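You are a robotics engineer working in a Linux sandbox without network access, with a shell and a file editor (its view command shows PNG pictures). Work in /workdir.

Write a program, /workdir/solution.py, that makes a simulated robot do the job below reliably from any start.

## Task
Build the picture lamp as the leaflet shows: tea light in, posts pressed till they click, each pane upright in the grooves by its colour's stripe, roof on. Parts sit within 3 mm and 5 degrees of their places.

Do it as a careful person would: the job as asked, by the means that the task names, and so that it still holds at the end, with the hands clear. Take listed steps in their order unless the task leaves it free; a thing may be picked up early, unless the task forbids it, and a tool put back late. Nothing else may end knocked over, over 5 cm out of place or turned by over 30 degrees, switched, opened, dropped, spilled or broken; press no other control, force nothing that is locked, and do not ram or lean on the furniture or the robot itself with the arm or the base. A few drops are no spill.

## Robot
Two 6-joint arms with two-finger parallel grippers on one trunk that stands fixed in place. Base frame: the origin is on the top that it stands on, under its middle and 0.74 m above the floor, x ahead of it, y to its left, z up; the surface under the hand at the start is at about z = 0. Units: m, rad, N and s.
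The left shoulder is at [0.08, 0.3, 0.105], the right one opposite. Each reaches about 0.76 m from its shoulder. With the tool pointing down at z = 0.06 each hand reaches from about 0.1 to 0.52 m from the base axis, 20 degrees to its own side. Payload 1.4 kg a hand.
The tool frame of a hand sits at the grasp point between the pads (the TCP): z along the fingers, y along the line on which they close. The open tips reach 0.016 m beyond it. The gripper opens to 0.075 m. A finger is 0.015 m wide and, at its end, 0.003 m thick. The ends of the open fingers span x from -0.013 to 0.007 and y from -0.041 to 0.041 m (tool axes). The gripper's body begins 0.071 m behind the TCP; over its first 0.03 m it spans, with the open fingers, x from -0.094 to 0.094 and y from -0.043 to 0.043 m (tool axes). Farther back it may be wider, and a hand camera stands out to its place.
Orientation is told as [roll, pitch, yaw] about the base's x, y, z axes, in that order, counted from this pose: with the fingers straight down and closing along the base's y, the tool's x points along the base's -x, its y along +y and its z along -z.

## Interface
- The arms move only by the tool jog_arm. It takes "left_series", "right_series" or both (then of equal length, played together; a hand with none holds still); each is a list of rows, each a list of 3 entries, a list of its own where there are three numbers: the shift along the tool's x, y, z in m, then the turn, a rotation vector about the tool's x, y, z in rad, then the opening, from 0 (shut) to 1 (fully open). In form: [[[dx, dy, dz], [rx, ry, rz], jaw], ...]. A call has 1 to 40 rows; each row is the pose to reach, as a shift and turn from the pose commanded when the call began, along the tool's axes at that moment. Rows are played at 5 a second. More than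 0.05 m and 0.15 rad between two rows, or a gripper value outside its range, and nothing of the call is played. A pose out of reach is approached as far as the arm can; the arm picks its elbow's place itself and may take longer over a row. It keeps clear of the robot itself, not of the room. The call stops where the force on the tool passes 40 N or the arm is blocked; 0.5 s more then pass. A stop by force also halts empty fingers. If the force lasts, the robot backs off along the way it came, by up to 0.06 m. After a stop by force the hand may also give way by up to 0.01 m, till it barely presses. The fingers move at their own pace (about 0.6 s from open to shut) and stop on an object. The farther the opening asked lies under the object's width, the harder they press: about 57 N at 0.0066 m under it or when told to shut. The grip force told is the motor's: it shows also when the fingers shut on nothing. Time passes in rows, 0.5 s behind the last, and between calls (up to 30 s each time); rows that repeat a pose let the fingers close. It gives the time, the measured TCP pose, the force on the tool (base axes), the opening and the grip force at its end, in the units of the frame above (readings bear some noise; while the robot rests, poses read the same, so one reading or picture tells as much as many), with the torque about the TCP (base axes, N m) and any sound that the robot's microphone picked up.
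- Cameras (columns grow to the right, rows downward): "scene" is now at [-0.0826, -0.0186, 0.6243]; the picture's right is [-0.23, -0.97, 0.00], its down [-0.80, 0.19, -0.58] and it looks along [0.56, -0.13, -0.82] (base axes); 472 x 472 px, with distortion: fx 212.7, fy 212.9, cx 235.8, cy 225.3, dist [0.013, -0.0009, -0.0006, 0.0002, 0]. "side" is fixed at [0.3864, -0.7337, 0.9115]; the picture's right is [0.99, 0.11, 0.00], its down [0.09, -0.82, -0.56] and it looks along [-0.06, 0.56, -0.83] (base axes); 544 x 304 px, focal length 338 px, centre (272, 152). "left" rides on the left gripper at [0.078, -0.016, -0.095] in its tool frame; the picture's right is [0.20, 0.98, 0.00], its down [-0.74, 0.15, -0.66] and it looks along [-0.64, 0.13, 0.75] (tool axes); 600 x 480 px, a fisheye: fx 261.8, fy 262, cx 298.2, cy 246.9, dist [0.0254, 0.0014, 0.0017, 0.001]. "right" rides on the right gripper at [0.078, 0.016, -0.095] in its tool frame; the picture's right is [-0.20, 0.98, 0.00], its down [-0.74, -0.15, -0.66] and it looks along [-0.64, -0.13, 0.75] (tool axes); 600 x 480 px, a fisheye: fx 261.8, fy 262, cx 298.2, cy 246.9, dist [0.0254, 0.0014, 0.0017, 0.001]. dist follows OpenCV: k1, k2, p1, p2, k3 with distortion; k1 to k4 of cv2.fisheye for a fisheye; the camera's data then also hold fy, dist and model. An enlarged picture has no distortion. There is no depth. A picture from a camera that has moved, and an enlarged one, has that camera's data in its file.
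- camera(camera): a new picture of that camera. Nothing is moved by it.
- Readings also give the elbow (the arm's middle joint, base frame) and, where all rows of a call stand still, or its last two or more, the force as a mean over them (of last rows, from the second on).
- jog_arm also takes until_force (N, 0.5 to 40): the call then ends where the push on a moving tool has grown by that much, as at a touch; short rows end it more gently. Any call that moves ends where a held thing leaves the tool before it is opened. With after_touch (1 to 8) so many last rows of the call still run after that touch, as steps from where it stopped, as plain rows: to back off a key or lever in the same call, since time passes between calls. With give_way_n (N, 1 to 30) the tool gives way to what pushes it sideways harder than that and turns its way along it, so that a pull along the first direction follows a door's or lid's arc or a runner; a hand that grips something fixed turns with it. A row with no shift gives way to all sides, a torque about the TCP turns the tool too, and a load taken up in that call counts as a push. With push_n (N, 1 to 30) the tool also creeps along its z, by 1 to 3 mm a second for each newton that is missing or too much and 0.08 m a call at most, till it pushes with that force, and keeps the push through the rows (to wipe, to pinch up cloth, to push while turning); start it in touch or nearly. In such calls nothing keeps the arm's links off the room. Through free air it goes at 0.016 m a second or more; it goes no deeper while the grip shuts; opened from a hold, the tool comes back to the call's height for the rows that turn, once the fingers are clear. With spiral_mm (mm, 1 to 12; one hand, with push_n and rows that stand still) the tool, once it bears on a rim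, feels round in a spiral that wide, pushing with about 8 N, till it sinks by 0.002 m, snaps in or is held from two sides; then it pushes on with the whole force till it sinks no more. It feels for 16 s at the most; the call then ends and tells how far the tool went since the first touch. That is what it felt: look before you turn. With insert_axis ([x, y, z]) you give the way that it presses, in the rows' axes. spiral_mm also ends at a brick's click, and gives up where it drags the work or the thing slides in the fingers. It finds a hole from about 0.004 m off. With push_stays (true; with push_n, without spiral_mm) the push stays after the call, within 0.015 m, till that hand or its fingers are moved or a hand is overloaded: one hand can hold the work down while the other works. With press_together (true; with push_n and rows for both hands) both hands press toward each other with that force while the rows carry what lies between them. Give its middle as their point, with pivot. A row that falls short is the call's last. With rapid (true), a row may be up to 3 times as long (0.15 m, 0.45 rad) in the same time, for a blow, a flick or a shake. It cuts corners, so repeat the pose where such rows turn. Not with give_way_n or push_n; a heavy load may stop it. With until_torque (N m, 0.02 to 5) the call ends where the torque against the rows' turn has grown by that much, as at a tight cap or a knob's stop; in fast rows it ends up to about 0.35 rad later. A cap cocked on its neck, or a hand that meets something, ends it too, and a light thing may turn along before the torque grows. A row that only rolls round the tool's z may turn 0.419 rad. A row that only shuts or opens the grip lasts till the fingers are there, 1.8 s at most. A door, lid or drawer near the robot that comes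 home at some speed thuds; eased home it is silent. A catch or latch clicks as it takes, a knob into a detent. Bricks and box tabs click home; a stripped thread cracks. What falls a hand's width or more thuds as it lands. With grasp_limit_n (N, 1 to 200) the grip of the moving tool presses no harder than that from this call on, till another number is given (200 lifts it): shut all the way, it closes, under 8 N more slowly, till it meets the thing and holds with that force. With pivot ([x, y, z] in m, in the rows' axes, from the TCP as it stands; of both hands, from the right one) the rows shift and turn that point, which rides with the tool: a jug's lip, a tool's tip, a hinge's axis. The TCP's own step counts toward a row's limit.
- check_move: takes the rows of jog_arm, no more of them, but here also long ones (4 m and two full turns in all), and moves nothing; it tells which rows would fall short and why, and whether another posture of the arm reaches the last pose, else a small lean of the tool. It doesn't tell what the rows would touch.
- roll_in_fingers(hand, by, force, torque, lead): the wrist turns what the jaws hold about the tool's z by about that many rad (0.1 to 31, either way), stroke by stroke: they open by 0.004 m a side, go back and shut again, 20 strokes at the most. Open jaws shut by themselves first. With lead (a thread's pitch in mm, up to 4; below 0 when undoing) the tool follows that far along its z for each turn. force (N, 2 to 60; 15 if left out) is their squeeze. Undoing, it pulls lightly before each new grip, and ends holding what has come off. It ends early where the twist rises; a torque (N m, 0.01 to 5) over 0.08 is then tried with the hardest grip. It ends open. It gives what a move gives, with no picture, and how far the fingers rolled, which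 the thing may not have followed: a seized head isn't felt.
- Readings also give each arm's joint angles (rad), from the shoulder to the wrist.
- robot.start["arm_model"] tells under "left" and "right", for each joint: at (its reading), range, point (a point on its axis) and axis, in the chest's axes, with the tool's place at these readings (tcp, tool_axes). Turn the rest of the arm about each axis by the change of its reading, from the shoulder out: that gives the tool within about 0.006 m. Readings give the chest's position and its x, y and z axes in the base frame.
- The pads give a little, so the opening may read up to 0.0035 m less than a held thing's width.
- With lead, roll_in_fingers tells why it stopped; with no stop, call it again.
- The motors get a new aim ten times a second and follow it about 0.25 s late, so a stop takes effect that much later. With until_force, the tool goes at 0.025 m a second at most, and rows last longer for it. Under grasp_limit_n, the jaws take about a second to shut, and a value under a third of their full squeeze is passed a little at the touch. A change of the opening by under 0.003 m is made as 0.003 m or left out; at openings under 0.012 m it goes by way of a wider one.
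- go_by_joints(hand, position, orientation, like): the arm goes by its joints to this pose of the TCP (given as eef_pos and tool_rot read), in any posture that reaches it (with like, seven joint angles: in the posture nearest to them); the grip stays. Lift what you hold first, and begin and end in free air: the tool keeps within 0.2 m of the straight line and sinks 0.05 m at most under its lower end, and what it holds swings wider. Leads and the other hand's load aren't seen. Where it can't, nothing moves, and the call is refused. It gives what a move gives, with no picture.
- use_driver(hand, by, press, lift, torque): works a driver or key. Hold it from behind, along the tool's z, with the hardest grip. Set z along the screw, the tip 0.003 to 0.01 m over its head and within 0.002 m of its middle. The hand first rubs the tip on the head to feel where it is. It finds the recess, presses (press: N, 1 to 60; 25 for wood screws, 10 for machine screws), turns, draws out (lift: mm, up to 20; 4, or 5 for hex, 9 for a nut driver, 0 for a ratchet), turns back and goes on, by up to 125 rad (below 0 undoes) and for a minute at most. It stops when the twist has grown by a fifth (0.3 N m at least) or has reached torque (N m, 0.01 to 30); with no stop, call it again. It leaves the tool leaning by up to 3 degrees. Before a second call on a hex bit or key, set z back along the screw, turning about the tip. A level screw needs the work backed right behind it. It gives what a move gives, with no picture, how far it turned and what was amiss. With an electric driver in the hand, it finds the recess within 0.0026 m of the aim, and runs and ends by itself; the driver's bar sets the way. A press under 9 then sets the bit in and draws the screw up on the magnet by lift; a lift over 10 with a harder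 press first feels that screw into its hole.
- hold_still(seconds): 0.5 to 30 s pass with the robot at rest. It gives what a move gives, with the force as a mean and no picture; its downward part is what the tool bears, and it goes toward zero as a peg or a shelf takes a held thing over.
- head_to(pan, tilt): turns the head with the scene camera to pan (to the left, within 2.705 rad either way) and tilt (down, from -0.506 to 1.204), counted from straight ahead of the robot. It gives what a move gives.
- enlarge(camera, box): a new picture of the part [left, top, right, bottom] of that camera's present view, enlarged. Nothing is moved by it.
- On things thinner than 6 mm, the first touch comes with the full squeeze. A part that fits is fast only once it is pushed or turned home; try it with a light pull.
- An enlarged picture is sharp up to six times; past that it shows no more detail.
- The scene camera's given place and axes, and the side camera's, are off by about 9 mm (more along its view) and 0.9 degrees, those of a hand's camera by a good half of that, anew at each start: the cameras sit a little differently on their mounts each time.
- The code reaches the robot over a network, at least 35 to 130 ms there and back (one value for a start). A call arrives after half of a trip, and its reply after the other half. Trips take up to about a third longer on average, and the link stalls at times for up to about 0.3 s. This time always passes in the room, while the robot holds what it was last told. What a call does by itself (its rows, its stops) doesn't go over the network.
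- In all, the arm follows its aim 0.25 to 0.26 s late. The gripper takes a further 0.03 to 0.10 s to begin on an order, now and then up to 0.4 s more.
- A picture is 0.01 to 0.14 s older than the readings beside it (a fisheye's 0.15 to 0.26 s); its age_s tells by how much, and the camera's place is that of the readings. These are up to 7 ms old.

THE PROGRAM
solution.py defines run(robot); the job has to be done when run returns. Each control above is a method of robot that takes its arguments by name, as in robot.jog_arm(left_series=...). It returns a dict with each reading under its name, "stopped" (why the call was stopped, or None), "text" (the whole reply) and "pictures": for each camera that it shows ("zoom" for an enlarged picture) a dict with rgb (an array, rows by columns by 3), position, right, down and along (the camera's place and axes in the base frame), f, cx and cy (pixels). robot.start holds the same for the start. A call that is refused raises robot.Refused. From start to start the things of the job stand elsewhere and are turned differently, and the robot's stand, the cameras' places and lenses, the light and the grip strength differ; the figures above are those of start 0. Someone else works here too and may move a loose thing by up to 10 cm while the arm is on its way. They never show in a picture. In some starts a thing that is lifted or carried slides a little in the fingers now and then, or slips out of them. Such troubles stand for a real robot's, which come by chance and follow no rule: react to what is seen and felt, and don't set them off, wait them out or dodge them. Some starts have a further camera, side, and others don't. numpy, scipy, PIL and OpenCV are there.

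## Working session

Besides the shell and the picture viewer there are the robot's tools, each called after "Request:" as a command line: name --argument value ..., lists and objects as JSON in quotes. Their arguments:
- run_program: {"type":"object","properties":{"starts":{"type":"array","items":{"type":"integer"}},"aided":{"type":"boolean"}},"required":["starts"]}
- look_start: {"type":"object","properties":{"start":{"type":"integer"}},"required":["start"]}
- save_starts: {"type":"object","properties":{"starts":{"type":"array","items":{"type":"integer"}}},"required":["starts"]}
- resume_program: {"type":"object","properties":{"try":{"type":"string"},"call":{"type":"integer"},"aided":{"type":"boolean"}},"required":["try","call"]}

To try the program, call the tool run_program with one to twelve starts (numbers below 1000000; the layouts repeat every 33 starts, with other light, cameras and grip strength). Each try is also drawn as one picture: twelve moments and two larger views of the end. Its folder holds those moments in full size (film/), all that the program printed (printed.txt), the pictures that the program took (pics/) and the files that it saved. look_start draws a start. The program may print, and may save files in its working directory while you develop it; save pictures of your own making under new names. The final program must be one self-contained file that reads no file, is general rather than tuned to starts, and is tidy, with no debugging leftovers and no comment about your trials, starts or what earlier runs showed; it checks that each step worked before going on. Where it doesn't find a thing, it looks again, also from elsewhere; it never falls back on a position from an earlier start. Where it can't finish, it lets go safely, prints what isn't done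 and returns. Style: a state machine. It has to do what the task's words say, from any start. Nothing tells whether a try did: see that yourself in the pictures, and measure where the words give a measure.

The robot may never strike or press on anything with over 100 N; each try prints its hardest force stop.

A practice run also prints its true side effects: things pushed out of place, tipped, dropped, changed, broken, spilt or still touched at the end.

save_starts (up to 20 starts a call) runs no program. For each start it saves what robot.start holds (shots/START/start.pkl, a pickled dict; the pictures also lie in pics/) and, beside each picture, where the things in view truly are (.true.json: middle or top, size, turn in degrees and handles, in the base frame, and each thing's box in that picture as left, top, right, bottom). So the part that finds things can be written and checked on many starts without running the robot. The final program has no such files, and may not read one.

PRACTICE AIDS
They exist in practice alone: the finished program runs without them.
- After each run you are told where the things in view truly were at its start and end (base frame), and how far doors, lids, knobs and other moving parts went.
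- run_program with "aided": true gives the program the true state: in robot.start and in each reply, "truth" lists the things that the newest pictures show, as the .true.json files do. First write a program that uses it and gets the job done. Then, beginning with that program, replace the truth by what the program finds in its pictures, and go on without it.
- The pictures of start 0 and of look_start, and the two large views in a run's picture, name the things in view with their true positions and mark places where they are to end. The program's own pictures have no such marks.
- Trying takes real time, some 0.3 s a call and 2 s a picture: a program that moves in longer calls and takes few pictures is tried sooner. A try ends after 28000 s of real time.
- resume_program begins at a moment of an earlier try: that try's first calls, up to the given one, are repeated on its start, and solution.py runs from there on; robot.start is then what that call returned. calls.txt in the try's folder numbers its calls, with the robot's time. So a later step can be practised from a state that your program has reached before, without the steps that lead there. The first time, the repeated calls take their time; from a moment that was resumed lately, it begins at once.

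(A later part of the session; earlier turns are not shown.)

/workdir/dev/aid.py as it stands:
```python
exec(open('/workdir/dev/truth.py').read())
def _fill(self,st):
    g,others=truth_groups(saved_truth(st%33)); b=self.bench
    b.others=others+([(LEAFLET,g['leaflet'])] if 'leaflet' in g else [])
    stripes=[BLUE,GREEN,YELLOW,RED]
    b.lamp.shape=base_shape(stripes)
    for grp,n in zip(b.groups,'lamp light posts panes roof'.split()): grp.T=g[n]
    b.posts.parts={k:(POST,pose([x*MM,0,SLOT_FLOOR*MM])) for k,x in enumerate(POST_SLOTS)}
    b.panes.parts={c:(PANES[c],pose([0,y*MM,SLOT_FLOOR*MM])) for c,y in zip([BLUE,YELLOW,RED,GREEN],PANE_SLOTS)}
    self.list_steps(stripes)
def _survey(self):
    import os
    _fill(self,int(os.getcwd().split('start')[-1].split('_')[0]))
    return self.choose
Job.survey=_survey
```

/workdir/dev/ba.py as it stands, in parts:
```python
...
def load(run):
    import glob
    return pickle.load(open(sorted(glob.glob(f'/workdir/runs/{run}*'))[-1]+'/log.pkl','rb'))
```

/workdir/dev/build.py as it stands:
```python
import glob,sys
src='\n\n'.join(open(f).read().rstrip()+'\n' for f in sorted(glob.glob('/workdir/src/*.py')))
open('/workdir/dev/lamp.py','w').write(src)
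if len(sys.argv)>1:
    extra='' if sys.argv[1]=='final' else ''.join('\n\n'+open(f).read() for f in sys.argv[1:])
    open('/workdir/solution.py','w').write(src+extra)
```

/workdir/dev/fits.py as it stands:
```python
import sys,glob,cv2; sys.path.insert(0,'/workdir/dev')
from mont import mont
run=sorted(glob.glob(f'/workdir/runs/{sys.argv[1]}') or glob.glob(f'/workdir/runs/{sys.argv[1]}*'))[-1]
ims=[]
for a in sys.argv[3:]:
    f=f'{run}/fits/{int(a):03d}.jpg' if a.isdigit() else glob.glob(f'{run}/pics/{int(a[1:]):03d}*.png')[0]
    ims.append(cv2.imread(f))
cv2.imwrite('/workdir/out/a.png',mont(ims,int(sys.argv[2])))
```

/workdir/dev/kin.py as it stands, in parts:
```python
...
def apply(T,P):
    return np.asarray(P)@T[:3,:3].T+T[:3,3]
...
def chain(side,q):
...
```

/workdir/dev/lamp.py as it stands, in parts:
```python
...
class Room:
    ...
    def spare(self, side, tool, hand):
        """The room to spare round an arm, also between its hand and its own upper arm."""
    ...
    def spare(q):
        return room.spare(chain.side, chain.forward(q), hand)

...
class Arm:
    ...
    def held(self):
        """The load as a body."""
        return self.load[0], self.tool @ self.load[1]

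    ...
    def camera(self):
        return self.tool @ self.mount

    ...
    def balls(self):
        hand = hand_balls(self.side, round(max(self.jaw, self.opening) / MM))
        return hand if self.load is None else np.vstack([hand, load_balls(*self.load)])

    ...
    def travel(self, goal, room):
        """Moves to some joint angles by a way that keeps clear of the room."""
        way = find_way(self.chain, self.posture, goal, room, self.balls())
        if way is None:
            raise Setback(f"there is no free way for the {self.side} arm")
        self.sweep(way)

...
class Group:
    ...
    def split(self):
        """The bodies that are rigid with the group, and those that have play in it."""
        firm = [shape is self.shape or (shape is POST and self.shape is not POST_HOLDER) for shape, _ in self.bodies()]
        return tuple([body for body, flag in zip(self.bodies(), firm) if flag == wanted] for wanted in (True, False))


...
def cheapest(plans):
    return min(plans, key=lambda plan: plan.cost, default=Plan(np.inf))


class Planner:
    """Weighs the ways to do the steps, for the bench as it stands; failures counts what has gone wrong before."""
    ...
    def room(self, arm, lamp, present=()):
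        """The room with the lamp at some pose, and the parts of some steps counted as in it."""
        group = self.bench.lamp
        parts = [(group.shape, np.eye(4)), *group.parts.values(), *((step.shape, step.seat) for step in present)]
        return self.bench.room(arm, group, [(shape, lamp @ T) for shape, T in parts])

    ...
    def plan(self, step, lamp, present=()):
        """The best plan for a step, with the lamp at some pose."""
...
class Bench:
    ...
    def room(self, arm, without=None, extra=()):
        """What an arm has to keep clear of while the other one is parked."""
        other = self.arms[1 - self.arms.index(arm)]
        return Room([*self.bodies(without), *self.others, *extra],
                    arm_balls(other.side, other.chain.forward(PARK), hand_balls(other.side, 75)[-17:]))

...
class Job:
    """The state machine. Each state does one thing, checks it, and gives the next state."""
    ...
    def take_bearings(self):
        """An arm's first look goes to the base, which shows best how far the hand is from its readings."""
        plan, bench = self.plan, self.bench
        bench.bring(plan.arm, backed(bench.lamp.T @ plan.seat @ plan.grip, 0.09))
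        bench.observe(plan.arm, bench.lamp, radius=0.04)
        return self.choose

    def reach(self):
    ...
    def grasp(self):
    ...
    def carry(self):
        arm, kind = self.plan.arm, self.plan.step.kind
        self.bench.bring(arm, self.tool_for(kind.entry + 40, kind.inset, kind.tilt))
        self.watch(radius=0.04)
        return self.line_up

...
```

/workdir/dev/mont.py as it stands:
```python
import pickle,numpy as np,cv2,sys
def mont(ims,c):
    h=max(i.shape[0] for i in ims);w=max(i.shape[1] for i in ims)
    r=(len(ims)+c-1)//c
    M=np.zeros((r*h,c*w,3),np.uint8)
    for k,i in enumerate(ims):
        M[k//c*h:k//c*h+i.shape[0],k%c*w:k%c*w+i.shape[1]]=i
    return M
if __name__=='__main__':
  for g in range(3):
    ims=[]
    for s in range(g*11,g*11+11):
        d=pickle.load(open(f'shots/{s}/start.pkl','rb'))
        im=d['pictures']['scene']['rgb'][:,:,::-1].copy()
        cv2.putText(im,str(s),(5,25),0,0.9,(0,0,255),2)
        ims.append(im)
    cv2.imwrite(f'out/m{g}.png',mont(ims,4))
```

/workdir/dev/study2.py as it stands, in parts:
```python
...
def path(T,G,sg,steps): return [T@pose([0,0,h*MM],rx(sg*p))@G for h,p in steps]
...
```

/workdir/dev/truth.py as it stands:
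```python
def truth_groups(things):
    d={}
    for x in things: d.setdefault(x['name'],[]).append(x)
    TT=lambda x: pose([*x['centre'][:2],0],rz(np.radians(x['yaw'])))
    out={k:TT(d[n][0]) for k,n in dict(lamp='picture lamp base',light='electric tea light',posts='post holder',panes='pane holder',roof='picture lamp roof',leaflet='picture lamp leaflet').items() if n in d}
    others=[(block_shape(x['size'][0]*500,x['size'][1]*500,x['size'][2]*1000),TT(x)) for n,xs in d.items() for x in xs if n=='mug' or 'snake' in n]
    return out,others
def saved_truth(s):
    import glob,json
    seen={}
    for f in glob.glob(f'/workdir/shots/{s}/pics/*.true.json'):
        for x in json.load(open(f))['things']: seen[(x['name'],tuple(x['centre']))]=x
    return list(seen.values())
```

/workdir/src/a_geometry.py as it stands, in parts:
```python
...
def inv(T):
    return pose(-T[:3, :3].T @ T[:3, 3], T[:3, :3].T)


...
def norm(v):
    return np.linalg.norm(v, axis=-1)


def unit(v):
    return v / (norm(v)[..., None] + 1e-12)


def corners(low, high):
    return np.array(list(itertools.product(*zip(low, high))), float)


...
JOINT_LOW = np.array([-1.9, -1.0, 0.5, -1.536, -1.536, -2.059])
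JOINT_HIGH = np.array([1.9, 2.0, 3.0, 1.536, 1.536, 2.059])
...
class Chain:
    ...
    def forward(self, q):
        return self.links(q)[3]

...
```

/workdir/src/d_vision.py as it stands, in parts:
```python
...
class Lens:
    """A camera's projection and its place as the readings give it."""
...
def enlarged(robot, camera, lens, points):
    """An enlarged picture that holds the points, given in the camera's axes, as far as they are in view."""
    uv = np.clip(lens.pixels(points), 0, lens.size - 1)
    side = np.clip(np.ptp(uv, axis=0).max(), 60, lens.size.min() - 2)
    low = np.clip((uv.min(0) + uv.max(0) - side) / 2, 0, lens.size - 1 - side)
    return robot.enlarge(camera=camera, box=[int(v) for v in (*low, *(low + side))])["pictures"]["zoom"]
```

```bash
cd /workdir; grep -v "  fit\|  kf\|jog" runs/025_start26/trace.txt | awk '/reach yellow/{f=1} f' | grep -v "grasp\|choose\|release\|set_down\|== inspect\|carry" | head -72 | cut -c7-175
```

```text
c215 == reach yellow pane right tilt 30 z 80 cost 0.68
c228 watch [  2.3   4.1 136.2] rot [ 2.2 -7.1 -0.8] F [ 0.3 -2.3 -1.4] lag [1.  0.1 0.4] inhand [  0.6   0.1  -2.0 |  0.2  0.2  0.4] open 1.9
c228 == line_up
c231 watch [  1.8  -0.4 108.5] rot [-0.5 -6.7  0.1] F [-1.   1.5  1.2] lag [-0.3  0.6  0.4] inhand [  0.3  -0.0  -1.7 |  0.2 -0.1  0.3] open 1.9
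c234 watch [  2.8  -0.9 101.5] rot [-0.5 -6.3 -0.1] F [1.1 4.4 2.8] lag [-0.8  0.1  1.2] inhand [  0.6   0.1  -1.9 |  0.2  0.2  0.3] open 1.9
c234 == enter
c237 watch [ 2.8 -0.8 96. ] rot [-0.5 -6.3 -0.1] F [0.9 4.8 2.7] lag [-0.8  0.2  0.9] inhand [  0.6   0.1  -2.0 |  0.2  0.2  0.3] open 1.9
c241 watch [ 2.8 -1.  93.4] rot [-0.3 -7.5 -0.3] F [2.1 4.3 3. ] lag [-2.9 -0.4 -0.7] inhand [  0.6   0.1  -2.0 |  0.2  0.2  0.3] open 1.9
c245 watch [-0.1 -0.3 90.2] rot [-0.3 -0.   0.3] F [-1.9 -2.5 -1.7] lag [-0.5  0.9 -1.1] inhand [  0.6   0.0  -2.0 |  0.2  0.2  0.3] open 1.9
c245 == lower
c248 watch [ 0.7 -0.4 58.2] rot [-0.5 -0.   0.2] F [0.2 4.5 1.4] lag [-0.3 -0.4 -0.3] inhand [  0.3   0.0  -1.7 |  0.2 -0.1  0.3] open 1.9
c251 watch [ 2.2 -0.4 28. ] rot [0.2 0.2 0.5] F [-1.   4.5  2.1] lag [-0.2 -0.4  0.4] inhand [ -1.3   0.2  -0.9 | -0.1 -0.2  0.1] open 1.9
c254 watch [ 1.5 -0.   0.3] rot [ 0.2  0.2 -0.1] F [1.4 2.4 1.7] lag [ 0.5 -0.9 -0.1] inhand [ -1.3   0.2  -0.9 | -0.1 -0.2  0.1] open 1.9
c259 inspect yellow pane 0.7575757575757576 [ -0.1   0.5  -0.2 |  0.2  0.1 -0.1]
c259 == reach red pane right tilt 30 z 80 cost 0.23
c272 watch [  0.3   1.4 139. ] rot [ 0.2 -5.8 -0.6] F [-3.2  1.8 -3.3] lag [ 1.5 -0.1 -1.1] inhand [  1.5  -0.1  -0.9 |  0.3 -0.4  0.3] open 1.9
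c272 == line_up
c275 watch [  0.6   1.1 108.2] rot [ 0.  -5.7 -0.3] F [ 3.8 -4.   2.6] lag [ 0.3 -0.5  1.1] inhand [  1.9  -0.1  -1.1 |  0.3 -0.1  0.4] open 1.9
c278 watch [  1.8   1.  103. ] rot [ 0.4 -6.1  0.4] F [ 4.  -2.3  2.4] lag [ 0.3 -0.   0.5] inhand [  1.9  -0.1  -1.1 |  0.3 -0.1  0.4] open 1.9
c278 == enter
c281 watch [ 0.7  0.7 96.7] rot [ 0.2 -5.7  0.3] F [ 3.9 -3.4  3. ] lag [-0.2 -1.2  0.6] inhand [  2.5  -0.1  -1.4 |  0.3  0.4  0.5] open 1.9
c287 watch [ 0.4  0.3 93.2] rot [-0.1 -7.1  0.4] F [ 4.8 -3.5  3.2] lag [-1.4  0.2 -1.5] inhand [  1.9  -0.1  -1.1 |  0.3 -0.1  0.4] open 1.9
c291 watch [ 0.5 -0.3 86.5] rot [ 0.4 -0.6  0.1] F [-4.5  3.2 -3.7] lag [-0.5 -0.5 -1.5] inhand [  2.2  -0.1  -1.3 |  0.3  0.1  0.4] open 1.9
c291 == lower
c294 watch [ 0.8  0.1 56.8] rot [ 0.5 -0.4  0.2] F [ 3.7 -3.7  2.2] lag [-0.6 -0.6  0.4] inhand [  1.9  -0.1  -1.1 |  0.2 -0.1  0.4] open 1.9
c297 watch [-0.3  0.  29.3] rot [0.2 0.8 0.4] F [ 4.4 -4.1  1.8] lag [-1.1 -0.3 -0.7] inhand [  2.9   0.1  -1.7 |  0.1  0.7  0.3] open 1.9
c300 watch [-0.4 -0.3  1.1] rot [-0.3  0.3  0.3] F [ 1.5 -0.1  0.8] lag [ 0.5  0.7 -0.3] inhand [  2.9   0.1  -1.7 |  0.1  0.7  0.3] open 1.9
c306 inspect red pane 0.925 [ -0.9   2.4   0.2 |  1.3  0.0  0.5]
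c306 == reach blue pane left tilt 30 z 64 cost 1.53
c320 watch [  4.2 -11.7 138.8] rot [-8.  -8.   0.2] F [ 1.  -2.1  1.6] lag [-0.1  2.9  1.3] inhand [ -0.6   0.2  -1.7 | -0.2  0.0 -0.2] open 1.9
c320 == line_up
c323 watch [  1.4   0.6 109.5] rot [-0.3 -6.4  0.2] F [ 0.1 -0.1  1.5] lag [ 0.8 -1.4 -0.4] inhand [ -0.6   0.2  -1.6 | -0.2  0.0 -0.3] open 1.9
c326 watch [  1.8   0.7 103.8] rot [-0.  -6.3  0.2] F [-1.2 -1.9  1.2] lag [-0.5 -1.3 -0.7] inhand [ -0.6   0.2  -1.6 | -0.2  0.0 -0.3] open 1.9
c326 == enter
c329 watch [ 1.7  1.1 96.8] rot [ 0.1 -6.3  0.2] F [-0.1 -2.3  2.4] lag [ 0.3 -1.2 -0.1] inhand [ -0.6   0.2  -1.6 | -0.2  0.0 -0.3] open 1.9
c333 watch [-0.3  0.2 94.1] rot [ 0.  -6.6  0.3] F [ 1.7 -1.6  2.3] lag [-1.2 -0.2 -0.2] inhand [ -0.6   0.2  -1.6 | -0.2  0.0 -0.3] open 1.9
c337 watch [-0.  -0.2 88.1] rot [0.  0.1 0.1] F [-1.   1.2 -1.9] lag [-0.9 -0.1 -0. ] inhand [ -0.4   0.2  -1.8 | -0.2  0.3 -0.3] open 1.9
c337 == lower
c340 watch [ 0.4  0.2 59.2] rot [-0.   0.   0.3] F [ 0.8 -2.5  1.1] lag [ 0.4 -0.2 -1.2] inhand [ -0.6   0.1  -1.6 | -0.1  0.0 -0.3] open 1.9
c343 watch [-0.5  0.1 28.7] rot [-0.   0.7  0.3] F [ 0.2 -1.4  1. ] lag [ 0.5 -0.4 -0.3] inhand [ -0.1   0.1  -1.9 | -0.1  0.6 -0.3] open 1.9
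c346 watch [-0.3 -0.2  2. ] rot [-0.3  0.6  0.3] F [-0.3  0.4  1.7] lag [ 0.2  0.1 -1.4] inhand [ -0.1   0.1  -1.9 | -0.1  0.6 -0.3] open 1.9
c352 inspect blue pane 0.7380952380952381 [ -0.2   0.2   0.0 |  0.1  0.2  0.2]
c352 == reach green pane left tilt 40 z 80 cost 0.23
c365 watch [  1.6   1.2 129.7] rot [ 0.3 -5.9  0. ] F [0.8 1.3 1.6] lag [ 0.6 -1.3  1. ] inhand [ -5.6   5.7   0.2 |  0.5  1.9  0.5] open 1.9
c365 == line_up
c368 watch [ -1.1  -0.  106.4] rot [ 0.3 -5.8  0.4] F [0.2 0.7 2.4] lag [1.7 0.2 1.8] inhand [ -4.7   5.9   1.0 |  0.2  1.8  0.3] open 1.9
c371 watch [ -1.   -1.2 101.6] rot [-0.3 -6.   0.3] F [ 1.5 -0.7  2.8] lag [2.  0.  0.9] inhand [ -4.3   5.9   1.4 |  0.1  1.5  0.3] open 1.9
c374 watch [  0.7   0.2 101.2] rot [ 0.  -6.5  0.1] F [-0.2 -0.2  0.6] lag [ 0.9 -0.2  0.6] inhand [ -4.1   5.9   1.2 |  0.0  1.5  0.3] open 1.9
c374 == enter
c377 watch [ 1.1  0.4 96.5] rot [-0.  -6.5  0.1] F [-0.2  1.8  2.6] lag [0.3 0.4 0.4] inhand [ -4.1   5.9   0.7 |  0.0  1.6  0.2] open 1.9
c381 watch [-1.6 -0.4 92.5] rot [ 0.  -6.8 -0. ] F [0.3 1.6 2.3] lag [-0.8  0.4  1.2] inhand [ -4.1   5.9   1.1 |  0.0  1.3  0.3] open 1.9
c385 watch [ 3.4  0.3 88.1] rot [ 0.1 -0.5 -0.7] F [-0.5  0.8 -1.4] lag [-2.2  0.4 -0.7] inhand [ -4.2   5.9   0.9 |  0.0  1.4  0.3] open 1.9
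c385 == lower
c388 watch [12.5  2.8 76. ] rot [ 0.8  4.6 -0.2] F [-4.2 -0.8 28. ] lag [-17.5  -2.2 -19.3] inhand [ 10.5   5.0  -6.9 |  0.2 12.8 -0.3] open 2.1
c388 Traceback (most recent call last):
 "solution.py", line 1762, in run
un(_S['robot'])
~~^^^^^^^^^^^^^
 "solution.py", line 1650, in run
ate = state()
 "solution.py", line 1745, in g
turn f(s,*a,**k)
 "solution.py", line 1582, in lower
ise Setback(f"the {self.plan.step.name} sticks")
ath>.Setback: the green pane sticks

c388 cpu 80.05136594
```

```bash
cd /workdir && awk '/reach green/{f=1} f' runs/025_start26/trace.txt | head -22 | cut -c7-190; n=$(awk '/reach green/{f=1} f' runs/025_start26/trace.txt | grep " fit " | head -5 | awk '{print $4}'); python3 dev/fits.py 025_start26 2 $n
```

```text
c352 == reach green pane left tilt 40 z 80 cost 0.23
c354    fit 236 sup 0.72/282 [  0.3  -3.2  -4.2 | -0.9  0.5 -0.3] sd [0.2 0.3 0.5] [0.91, 0.56]
c354    fit 237 sup 0.91/127 [ -0.3  -0.2   0.0 |  0.4 -0.6  0.5] sd [0.2 0.3 0.4] 
c354    kf left pane holder chi 68.4 off [-0.3 -0.1  0.6 -0.6 -1.3 -2.8] slop [  0.1   0.2  21.5 |  0.0  0.4 -0.1] at [ 384.3 -184.9] -62.5
c357    fit 238 sup 0.90/156 [ -6.4   2.1   6.0 | -1.1  0.0 -0.8] sd [0.2 0.2 0.2] 
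c357    kf left pane holder chi 10.5 off [-0.3 -0.1  0.6 -0.6 -1.4 -2.8] slop [  0.5  -0.1  12.8 |  1.0  0.3  0.1] at [ 378.6 -181.6] -63.0
c357    fit 239 sup 0.52/310 [  0.1  -0.2   0.3 | -1.0  0.6 -1.2] sd [4.1 5.5 2.3] 
c357 == grasp
c360    jog left 1 {'grasp_limit_n': 200} F [-5.7, 4.4, -0.1] open 0.0021 {}
c361    fit 240 sup 0.52/129 [  1.6  -1.2   1.0 | -0.1 -1.0  0.9] sd [0.3 0.4 0.3] 
c361    fit 241 sup 0.69/205 [  1.7  -5.3  -1.4 |  0.8  1.3 -1.6] sd [0.1 0.2 0.2] [0.91, 0.35]
c361    fit 242 sup 0.92/126 [ -0.6   0.1   0.3 |  0.5 -0.4  0.3] sd [0.3 0.2 0.2] 
c361    kf left pane holder chi 11.0 off [-0.3 -0.1  0.6 -0.6 -1.3 -2.8] slop [ -0.2   0.1   8.9 | -0.3 -0.6  0.2] at [ 385.5 -183.1] -64.1
c362 == carry
c364    fit 243 sup 0.79/968 [ -1.8   3.4   2.5 | -0.3  0.1  0.4] sd [0.1 0.1 0.1] [1.0, 1.0, 0.83, 0.76, 0.9, 0.9, 0.56, 0.73, 0.65]
c365    fit 244 sup 0.84/1075 [  0.0   0.2   0.2 |  0.2  0.1 -0.1] sd [0.  0.1 0.1] [0.86, 0.83, 0.75, 0.84, 0.86]
c365    kf left base chi 2.2 off [-0.3 -0.2  0.7 -0.5 -1.3 -2.8] slop [ -0.5   0.4   0.3 | -0.0 -0.3 -0.1] at [200.3  74.7] 96.9
c365    fit 245 sup 0.38/250 [  0.4   0.1   0.0 |  0.0 -0.2 -0.2] sd [1.1 3.2 4.5] 
c365    fit 246 sup 0.55/230 [  0.1  -1.6  -0.4 |  0.2 -0.2  0.5] sd [2.2 7.  8. ] 
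c365    fit 247 sup 0.40/248 [  0.0   0.5   0.1 | -0.8 -0.1  0.0] sd [0.5 0.9 0.5] 
c365    fit 248 sup 0.50/252 [ -0.2   3.3  -0.3 | -1.9 -0.3 -0.1] sd [0.9 2.  0.4] 
c365    fit 249 sup 0.54/282 [ -0.1   2.1   0.7 | -1.5 -0.3 -0.1] sd [0.8 1.8 0.6] 
```

View /workdir/out/a.png

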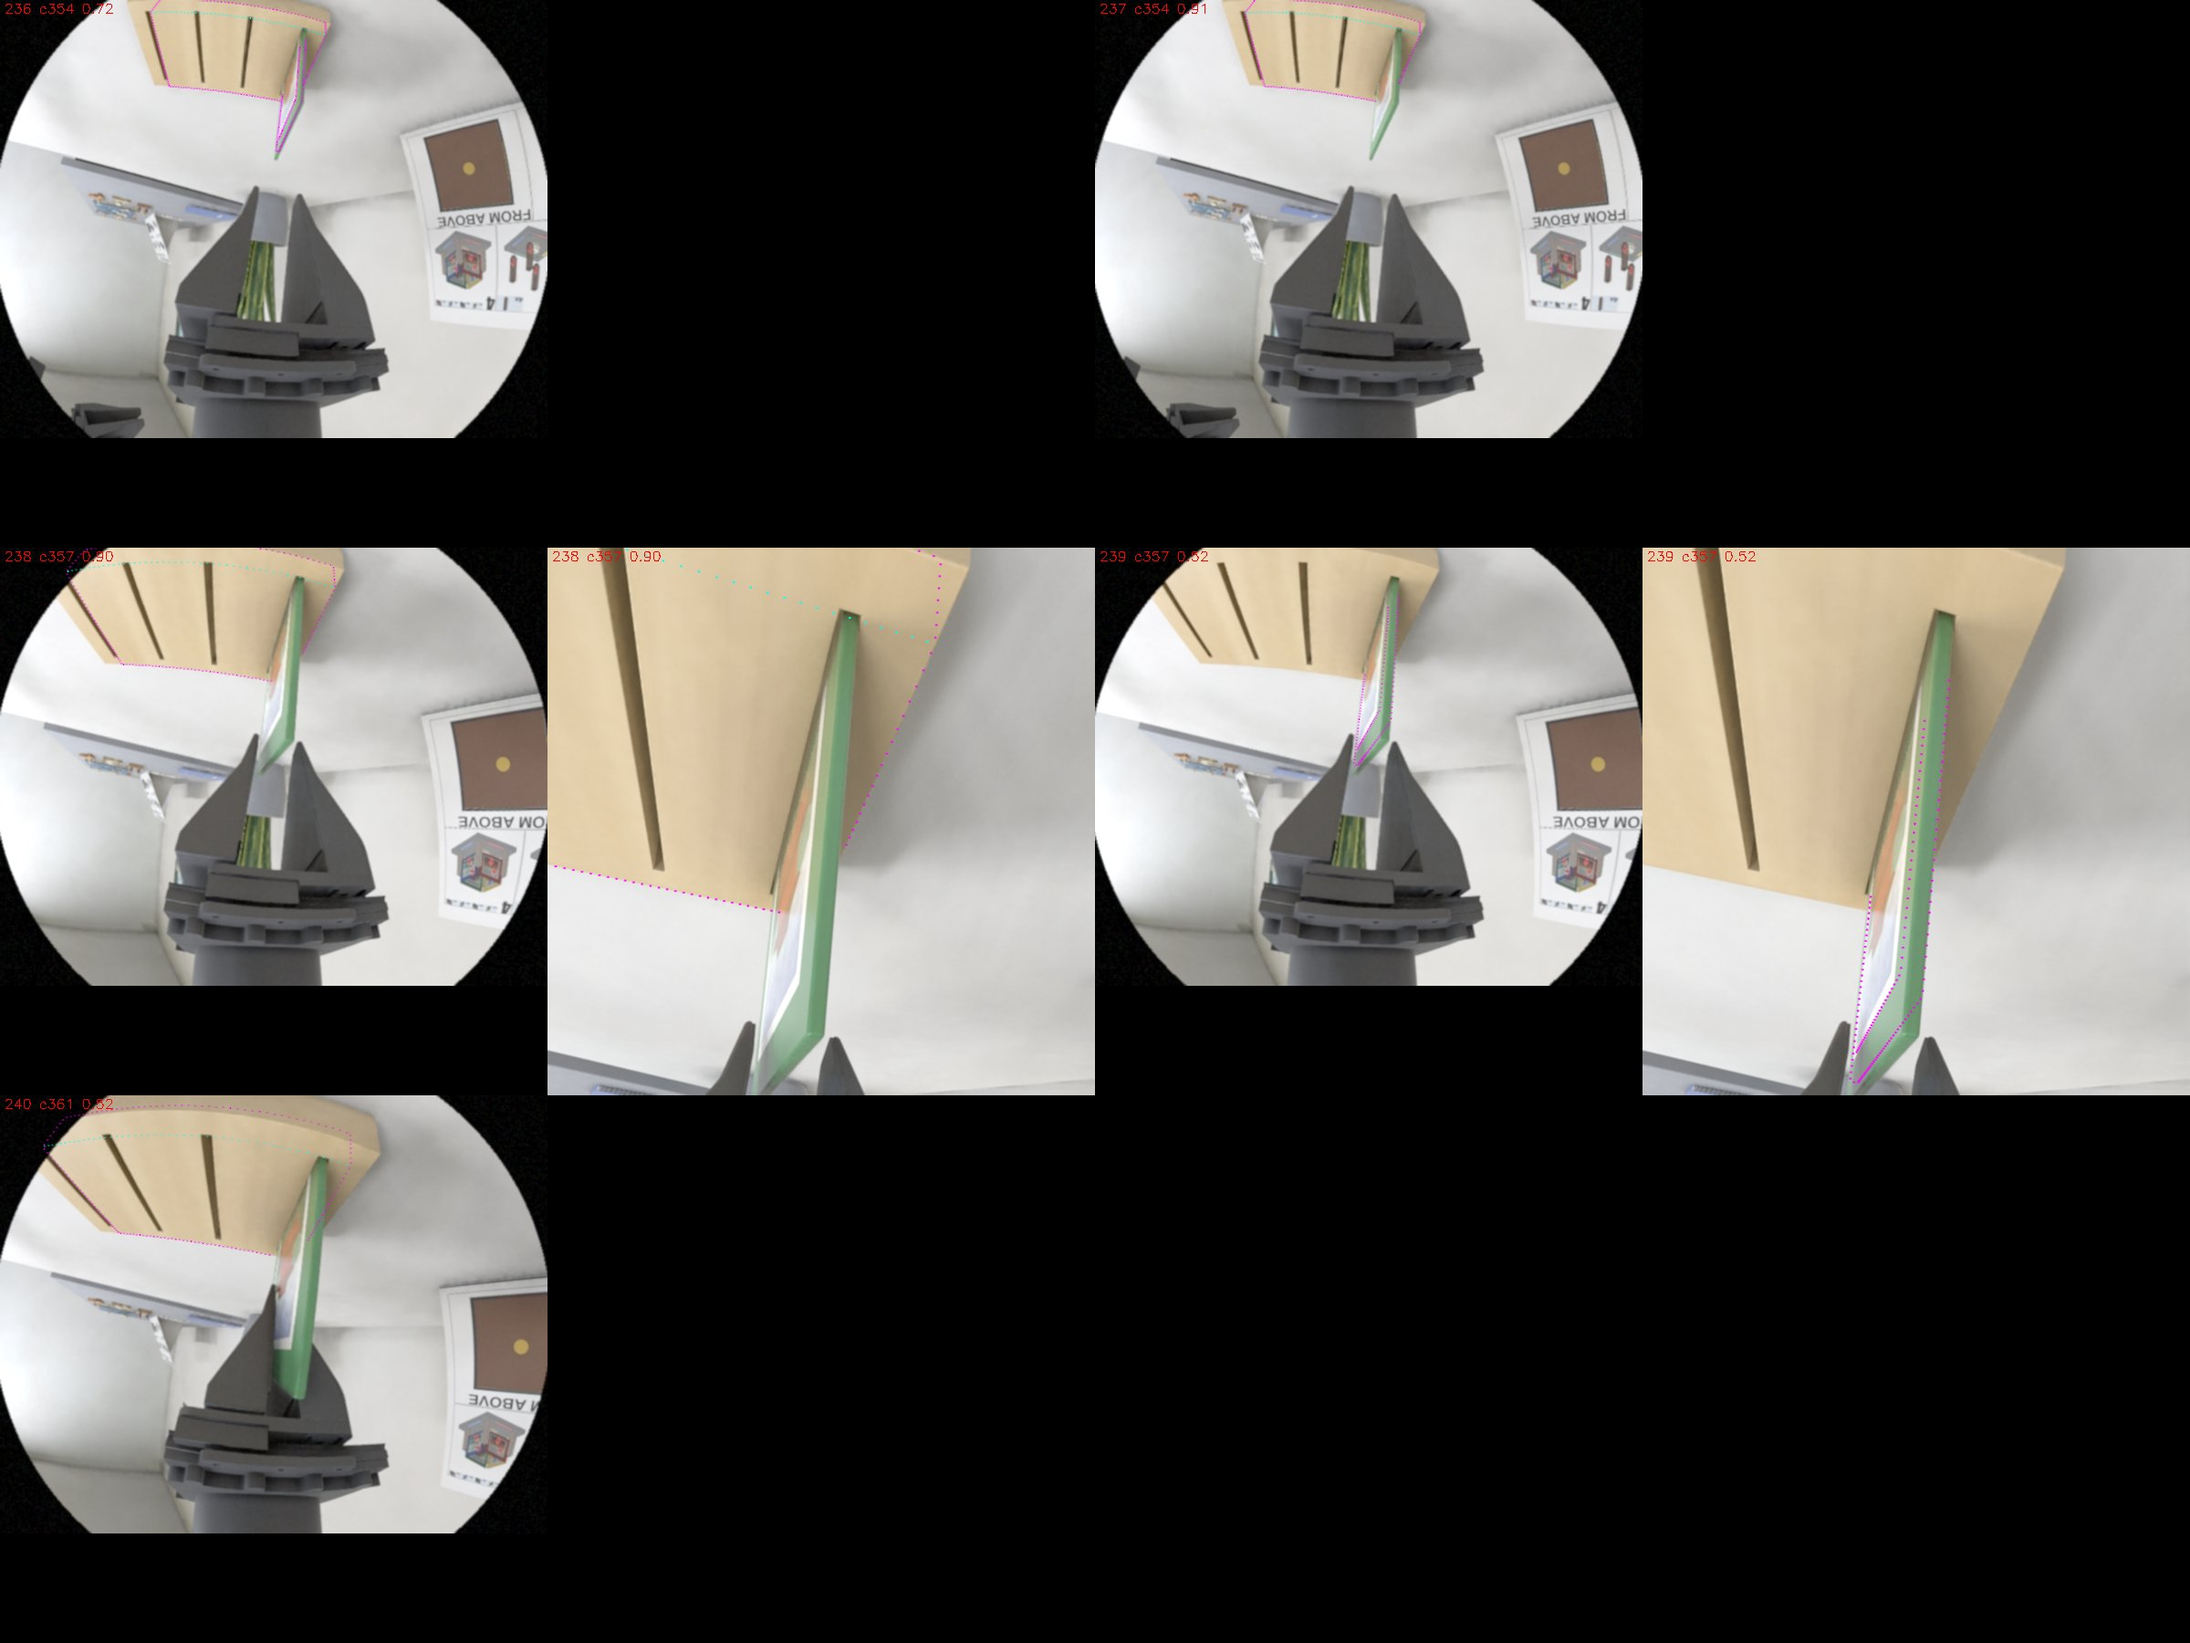

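```bash
cd /workdir
cat > dev/exp5.py <<'E'
def _exp(self):
    import os,pickle
    b=self.bench; st=int(os.getcwd().split('start')[-1].split('_')[0]); out=[]
    for stage in {26:[3],16:[2],5:[0,1]}[st]:
        step=self.stages[stage][0]
        for _ in range(2):
            self.plan=cheapest(Planner(b,self.failures).plan(s,b.lamp.T) for s in self.stages[stage])
            if self.plan.arm not in b.belief.sighted:
                p=self.plan; self.plan=Planner(b,collections.Counter({('tea light',a):100 for a in b.arms if a is not p.arm})).plan(self.stages[0][0],b.lamp.T) if stage else p
                if self.plan.arm is not p.arm: self.plan=p
                self.take_bearings(); self.plan=p
        self.reach(); self.grasp(); arm=self.plan.arm
        eye=np.array([-0.08,0,0.63]); rng=np.random.default_rng(0); room=b.room(arm)
        for want in (0.0,0.7):
            best=None
            for _ in range(6000):
                q=rng.uniform(JOINT_LOW+.2,JOINT_HIGH-.2) if best is None or _<2500 else np.clip(best[1]+rng.normal(size=6)*.1,JOINT_LOW+.2,JOINT_HIGH-.2)
                T=arm.chain.forward(q)@arm.load[1]; v=unit(eye-T[:3,3])
                c=norm(T[:3,3]-[0.17,0,0.5])*5+abs(-T[:3,2]@v-want)+abs(T[:3,0]@v)
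                if (best is None or c<best[0]) and room.spare(arm.side,arm.chain.forward(q),arm.balls())>0.04: best=c,q
            arm.travel(best[1],room); T=arm.held[1]; d=T[:3,3]-eye
            b.robot.head_to(pan=float(np.arctan2(d[1],d[0])),tilt=float(np.arctan2(-d[2],norm(d[:2]))))
            w=b.robot.camera(camera='scene')['pictures']['scene']; lens=Lens(w); sh=arm.load[0]
            for pts in (sh.box*1.1+[0,0,-.005],corners([sh.low[0]-.008,0,-.01],[sh.low[0]+.03,0,.03])):
                z=enlarged(b.robot,'scene',lens,apply(inv(lens.T)@T,pts)); out.append((step.name,z,T))
                cv2.imwrite('show%d.png'%len(out),z['rgb'][:,:,::-1])
            pickle.dump(out,open('show.pkl','wb'))
        if stage==0:
            self.carry(); s=self.line_up
            while s!=self.choose: s=s()
def _survey2(self):
    _survey(self); _exp(self)
Job.survey=_survey2
E
python3 dev/build.py dev/aid.py dev/exp5.py dev/hook.py
```

```text
(no output)
```

Request:
run_program --starts '[26,16,5]'

```text
start 26: the program ran to its end; ended at 45 s after 26 calls; force stops 0; side effects: gr lantern roof is still touched; picture: runs/026_start26/film.png
truly, at the start (base frame, m): picture lamp base middle [0.197, 0.075, 0.013], turned 97.0 degrees; electric tea light middle [0.136, -0.048, 0.018], turned -45.0 degrees; red picture pane middle [0.382, -0.155, 0.054], turned -63.0 degrees; blue picture pane middle [0.309, -0.192, 0.054], turned -63.0 degrees; green picture pane middle [0.422, -0.135, 0.054], turned -63.0 degrees; yellow picture pane middle [0.347, -0.173, 0.054], turned -63.0 degrees; picture lamp roof middle [0.489, 0.113, 0.028], turned -19.0 degrees; corner post middle [0.346, 0.3, 0.06], turned -96.0 degrees; corner post middle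 [0.341, 0.255, 0.06], turned -96.0 degrees; corner post middle [0.336, 0.211, 0.06], turned -96.0 degrees; corner post middle [0.331, 0.166, 0.06], turned -96.0 degrees; post holder middle [0.339, 0.233, 0.015], turned -96.0 degrees; pane holder middle [0.364, -0.164, 0.012], turned -63.0 degrees; picture lamp leaflet middle [0.703, 0.087, 0.133], turned -89.0 degrees; snake plant middle [0.705, -0.578, 0.25], turned -71.0 degrees
truly, at the end (base frame, m): picture lamp base middle [0.197, 0.075, 0.013], turned 97.0 degrees; electric tea light middle [0.136, -0.048, 0.018], turned -45.0 degrees; red picture pane middle [0.382, -0.155, 0.054], turned -63.0 degrees; blue picture pane middle [0.309, -0.192, 0.054], turned -63.0 degrees; green picture pane middle [0.422, -0.135, 0.054], turned -63.0 degrees; yellow picture pane middle [0.347, -0.173, 0.054], turned -63.0 degrees; picture lamp roof middle [0.178, 0.024, 0.495], turned -45.0 degrees; corner post middle [0.346, 0.3, 0.06], turned -96.0 degrees; corner post middle [0.341, 0.255, 0.06], turned -96.0 degrees; corner post middle [0.336, 0.211, 0.06], turned -96.0 degrees; corner post middle [0.331, 0.166, 0.06], turned -96.0 degrees; pane holder middle [0.364, -0.164, 0.012], turned -63.0 degrees

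start 16: the program ran to its end; ended at 45 s after 26 calls; force stops 0; side effects: gr pane red is still touched; picture: runs/026_start16/film.png
truly, at the start (base frame, m): picture lamp base middle [0.252, -0.229, 0.013], turned -160.0 degrees; electric tea light middle [0.324, -0.403, 0.018], turned -40.0 degrees; red picture pane middle [0.344, -0.552, 0.054], turned -102.0 degrees; blue picture pane middle [0.264, -0.536, 0.054], turned -102.0 degrees; green picture pane middle [0.388, -0.562, 0.054], turned -102.0 degrees; yellow picture pane middle [0.305, -0.544, 0.054], turned -102.0 degrees; picture lamp roof middle [0.505, -0.001, 0.028], turned -79.0 degrees; corner post middle [0.276, 0.11, 0.06], turned -108.0 degrees; corner post middle [0.261, 0.068, 0.06], turned -108.0 degrees; corner post middle [0.247, 0.025, 0.06], turned -108.0 degrees; corner post middle [0.233, -0.018, 0.06], turned -108.0 degrees; picture lamp leaflet middle [0.644, -0.309, 0.133], turned -85.0 degrees; pane holder middle [0.325, -0.548, 0.012], turned -102.0 degrees; post holder middle [0.254, 0.046, 0.015], turned -108.0 degrees; mug middle [0.714, 0.378, 0.048], turned 53.0 degrees
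truly, at the end (base frame, m): picture lamp base middle [0.252, -0.229, 0.013], turned -160.0 degrees; electric tea light middle [0.324, -0.403, 0.018], turned -40.0 degrees; red picture pane middle [0.184, -0.041, 0.51], turned 49.0 degrees; blue picture pane middle [0.264, -0.536, 0.054], turned -102.0 degrees; green picture pane middle [0.388, -0.562, 0.054], turned -102.0 degrees; yellow picture pane middle [0.305, -0.544, 0.054], turned -102.0 degrees; picture lamp roof middle [0.505, -0.001, 0.028], turned -79.0 degrees; corner post middle [0.276, 0.11, 0.06], turned -108.0 degrees; corner post middle [0.261, 0.068, 0.06], turned -108.0 degrees; corner post middle [0.247, 0.025, 0.06], turned -108.0 degrees; corner post middle [0.233, -0.018, 0.06], turned -108.0 degrees

start 5: the program ran to its end; ended at 93 s after 73 calls; force stops 0; side effects: gr post4 is still touched; picture: runs/026_start5/film.png
truly, at the start (base frame, m): picture lamp base middle [0.251, 0.16, 0.013], turned 22.0 degrees; electric tea light middle [0.065, 0.122, 0.018], turned -166.0 degrees; red picture pane middle [0.22, -0.17, 0.054], turned -124.0 degrees; blue picture pane middle [0.153, -0.125, 0.054], turned -124.0 degrees; green picture pane middle [0.257, -0.195, 0.054], turned -124.0 degrees; yellow picture pane middle [0.187, -0.148, 0.054], turned -124.0 degrees; picture lamp roof middle [0.496, 0.136, 0.028], turned -139.0 degrees; corner post middle [0.498, 0.345, 0.06], turned -136.0 degrees; corner post middle [0.465, 0.314, 0.06], turned -136.0 degrees; corner post middle [0.433, 0.283, 0.06], turned -136.0 degrees; corner post middle [0.4, 0.252, 0.06], turned -136.0 degrees; snake plant middle [0.026, -0.611, 0.25], turned -121.0 degrees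; pane holder middle [0.204, -0.159, 0.012], turned -124.0 degrees; post holder middle [0.449, 0.299, 0.015], turned -136.0 degrees; picture lamp leaflet middle [0.513, -0.175, 0.133], turned -142.0 degrees
truly, at the end (base frame, m): picture lamp base middle [0.251, 0.16, 0.013], turned 22.0 degrees; electric tea light middle [0.252, 0.159, 0.037], turned -136.0 degrees; red picture pane middle [0.22, -0.17, 0.054], turned -124.0 degrees; blue picture pane middle [0.153, -0.125, 0.054], turned -124.0 degrees; green picture pane middle [0.257, -0.195, 0.054], turned -124.0 degrees; yellow picture pane middle [0.187, -0.148, 0.054], turned -124.0 degrees; picture lamp roof middle [0.496, 0.136, 0.028], turned -139.0 degrees; corner post middle [0.498, 0.345, 0.06], turned -136.0 degrees; corner post middle [0.465, 0.314, 0.06], turned -136.0 degrees; corner post middle [0.433, 0.283, 0.06], turned -136.0 degrees; corner post middle [0.17, 0.055, 0.49], turned 160.0 degrees; picture lamp leaflet middle [0.513, -0.175, 0.133], turned -142.0 degrees
```

```bash
cd /workdir && cat > /tmp/a.py <<'E'
import sys,glob,cv2,numpy as np; sys.path.insert(0,'/workdir/dev')
ims=[cv2.imread(f) for s in (26,16,5) for f in sorted(glob.glob(f'/workdir/runs/026_start{s}/show*.png'))]
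ims=[((i/255)**.7*255).astype('u1') for i in ims]
cv2.imwrite('/workdir/out/a.png',np.vstack([np.hstack(ims[k:k+4]) for k in range(0,16,4)]))
E
python3 /tmp/a.py
```

```text
(no output)
```

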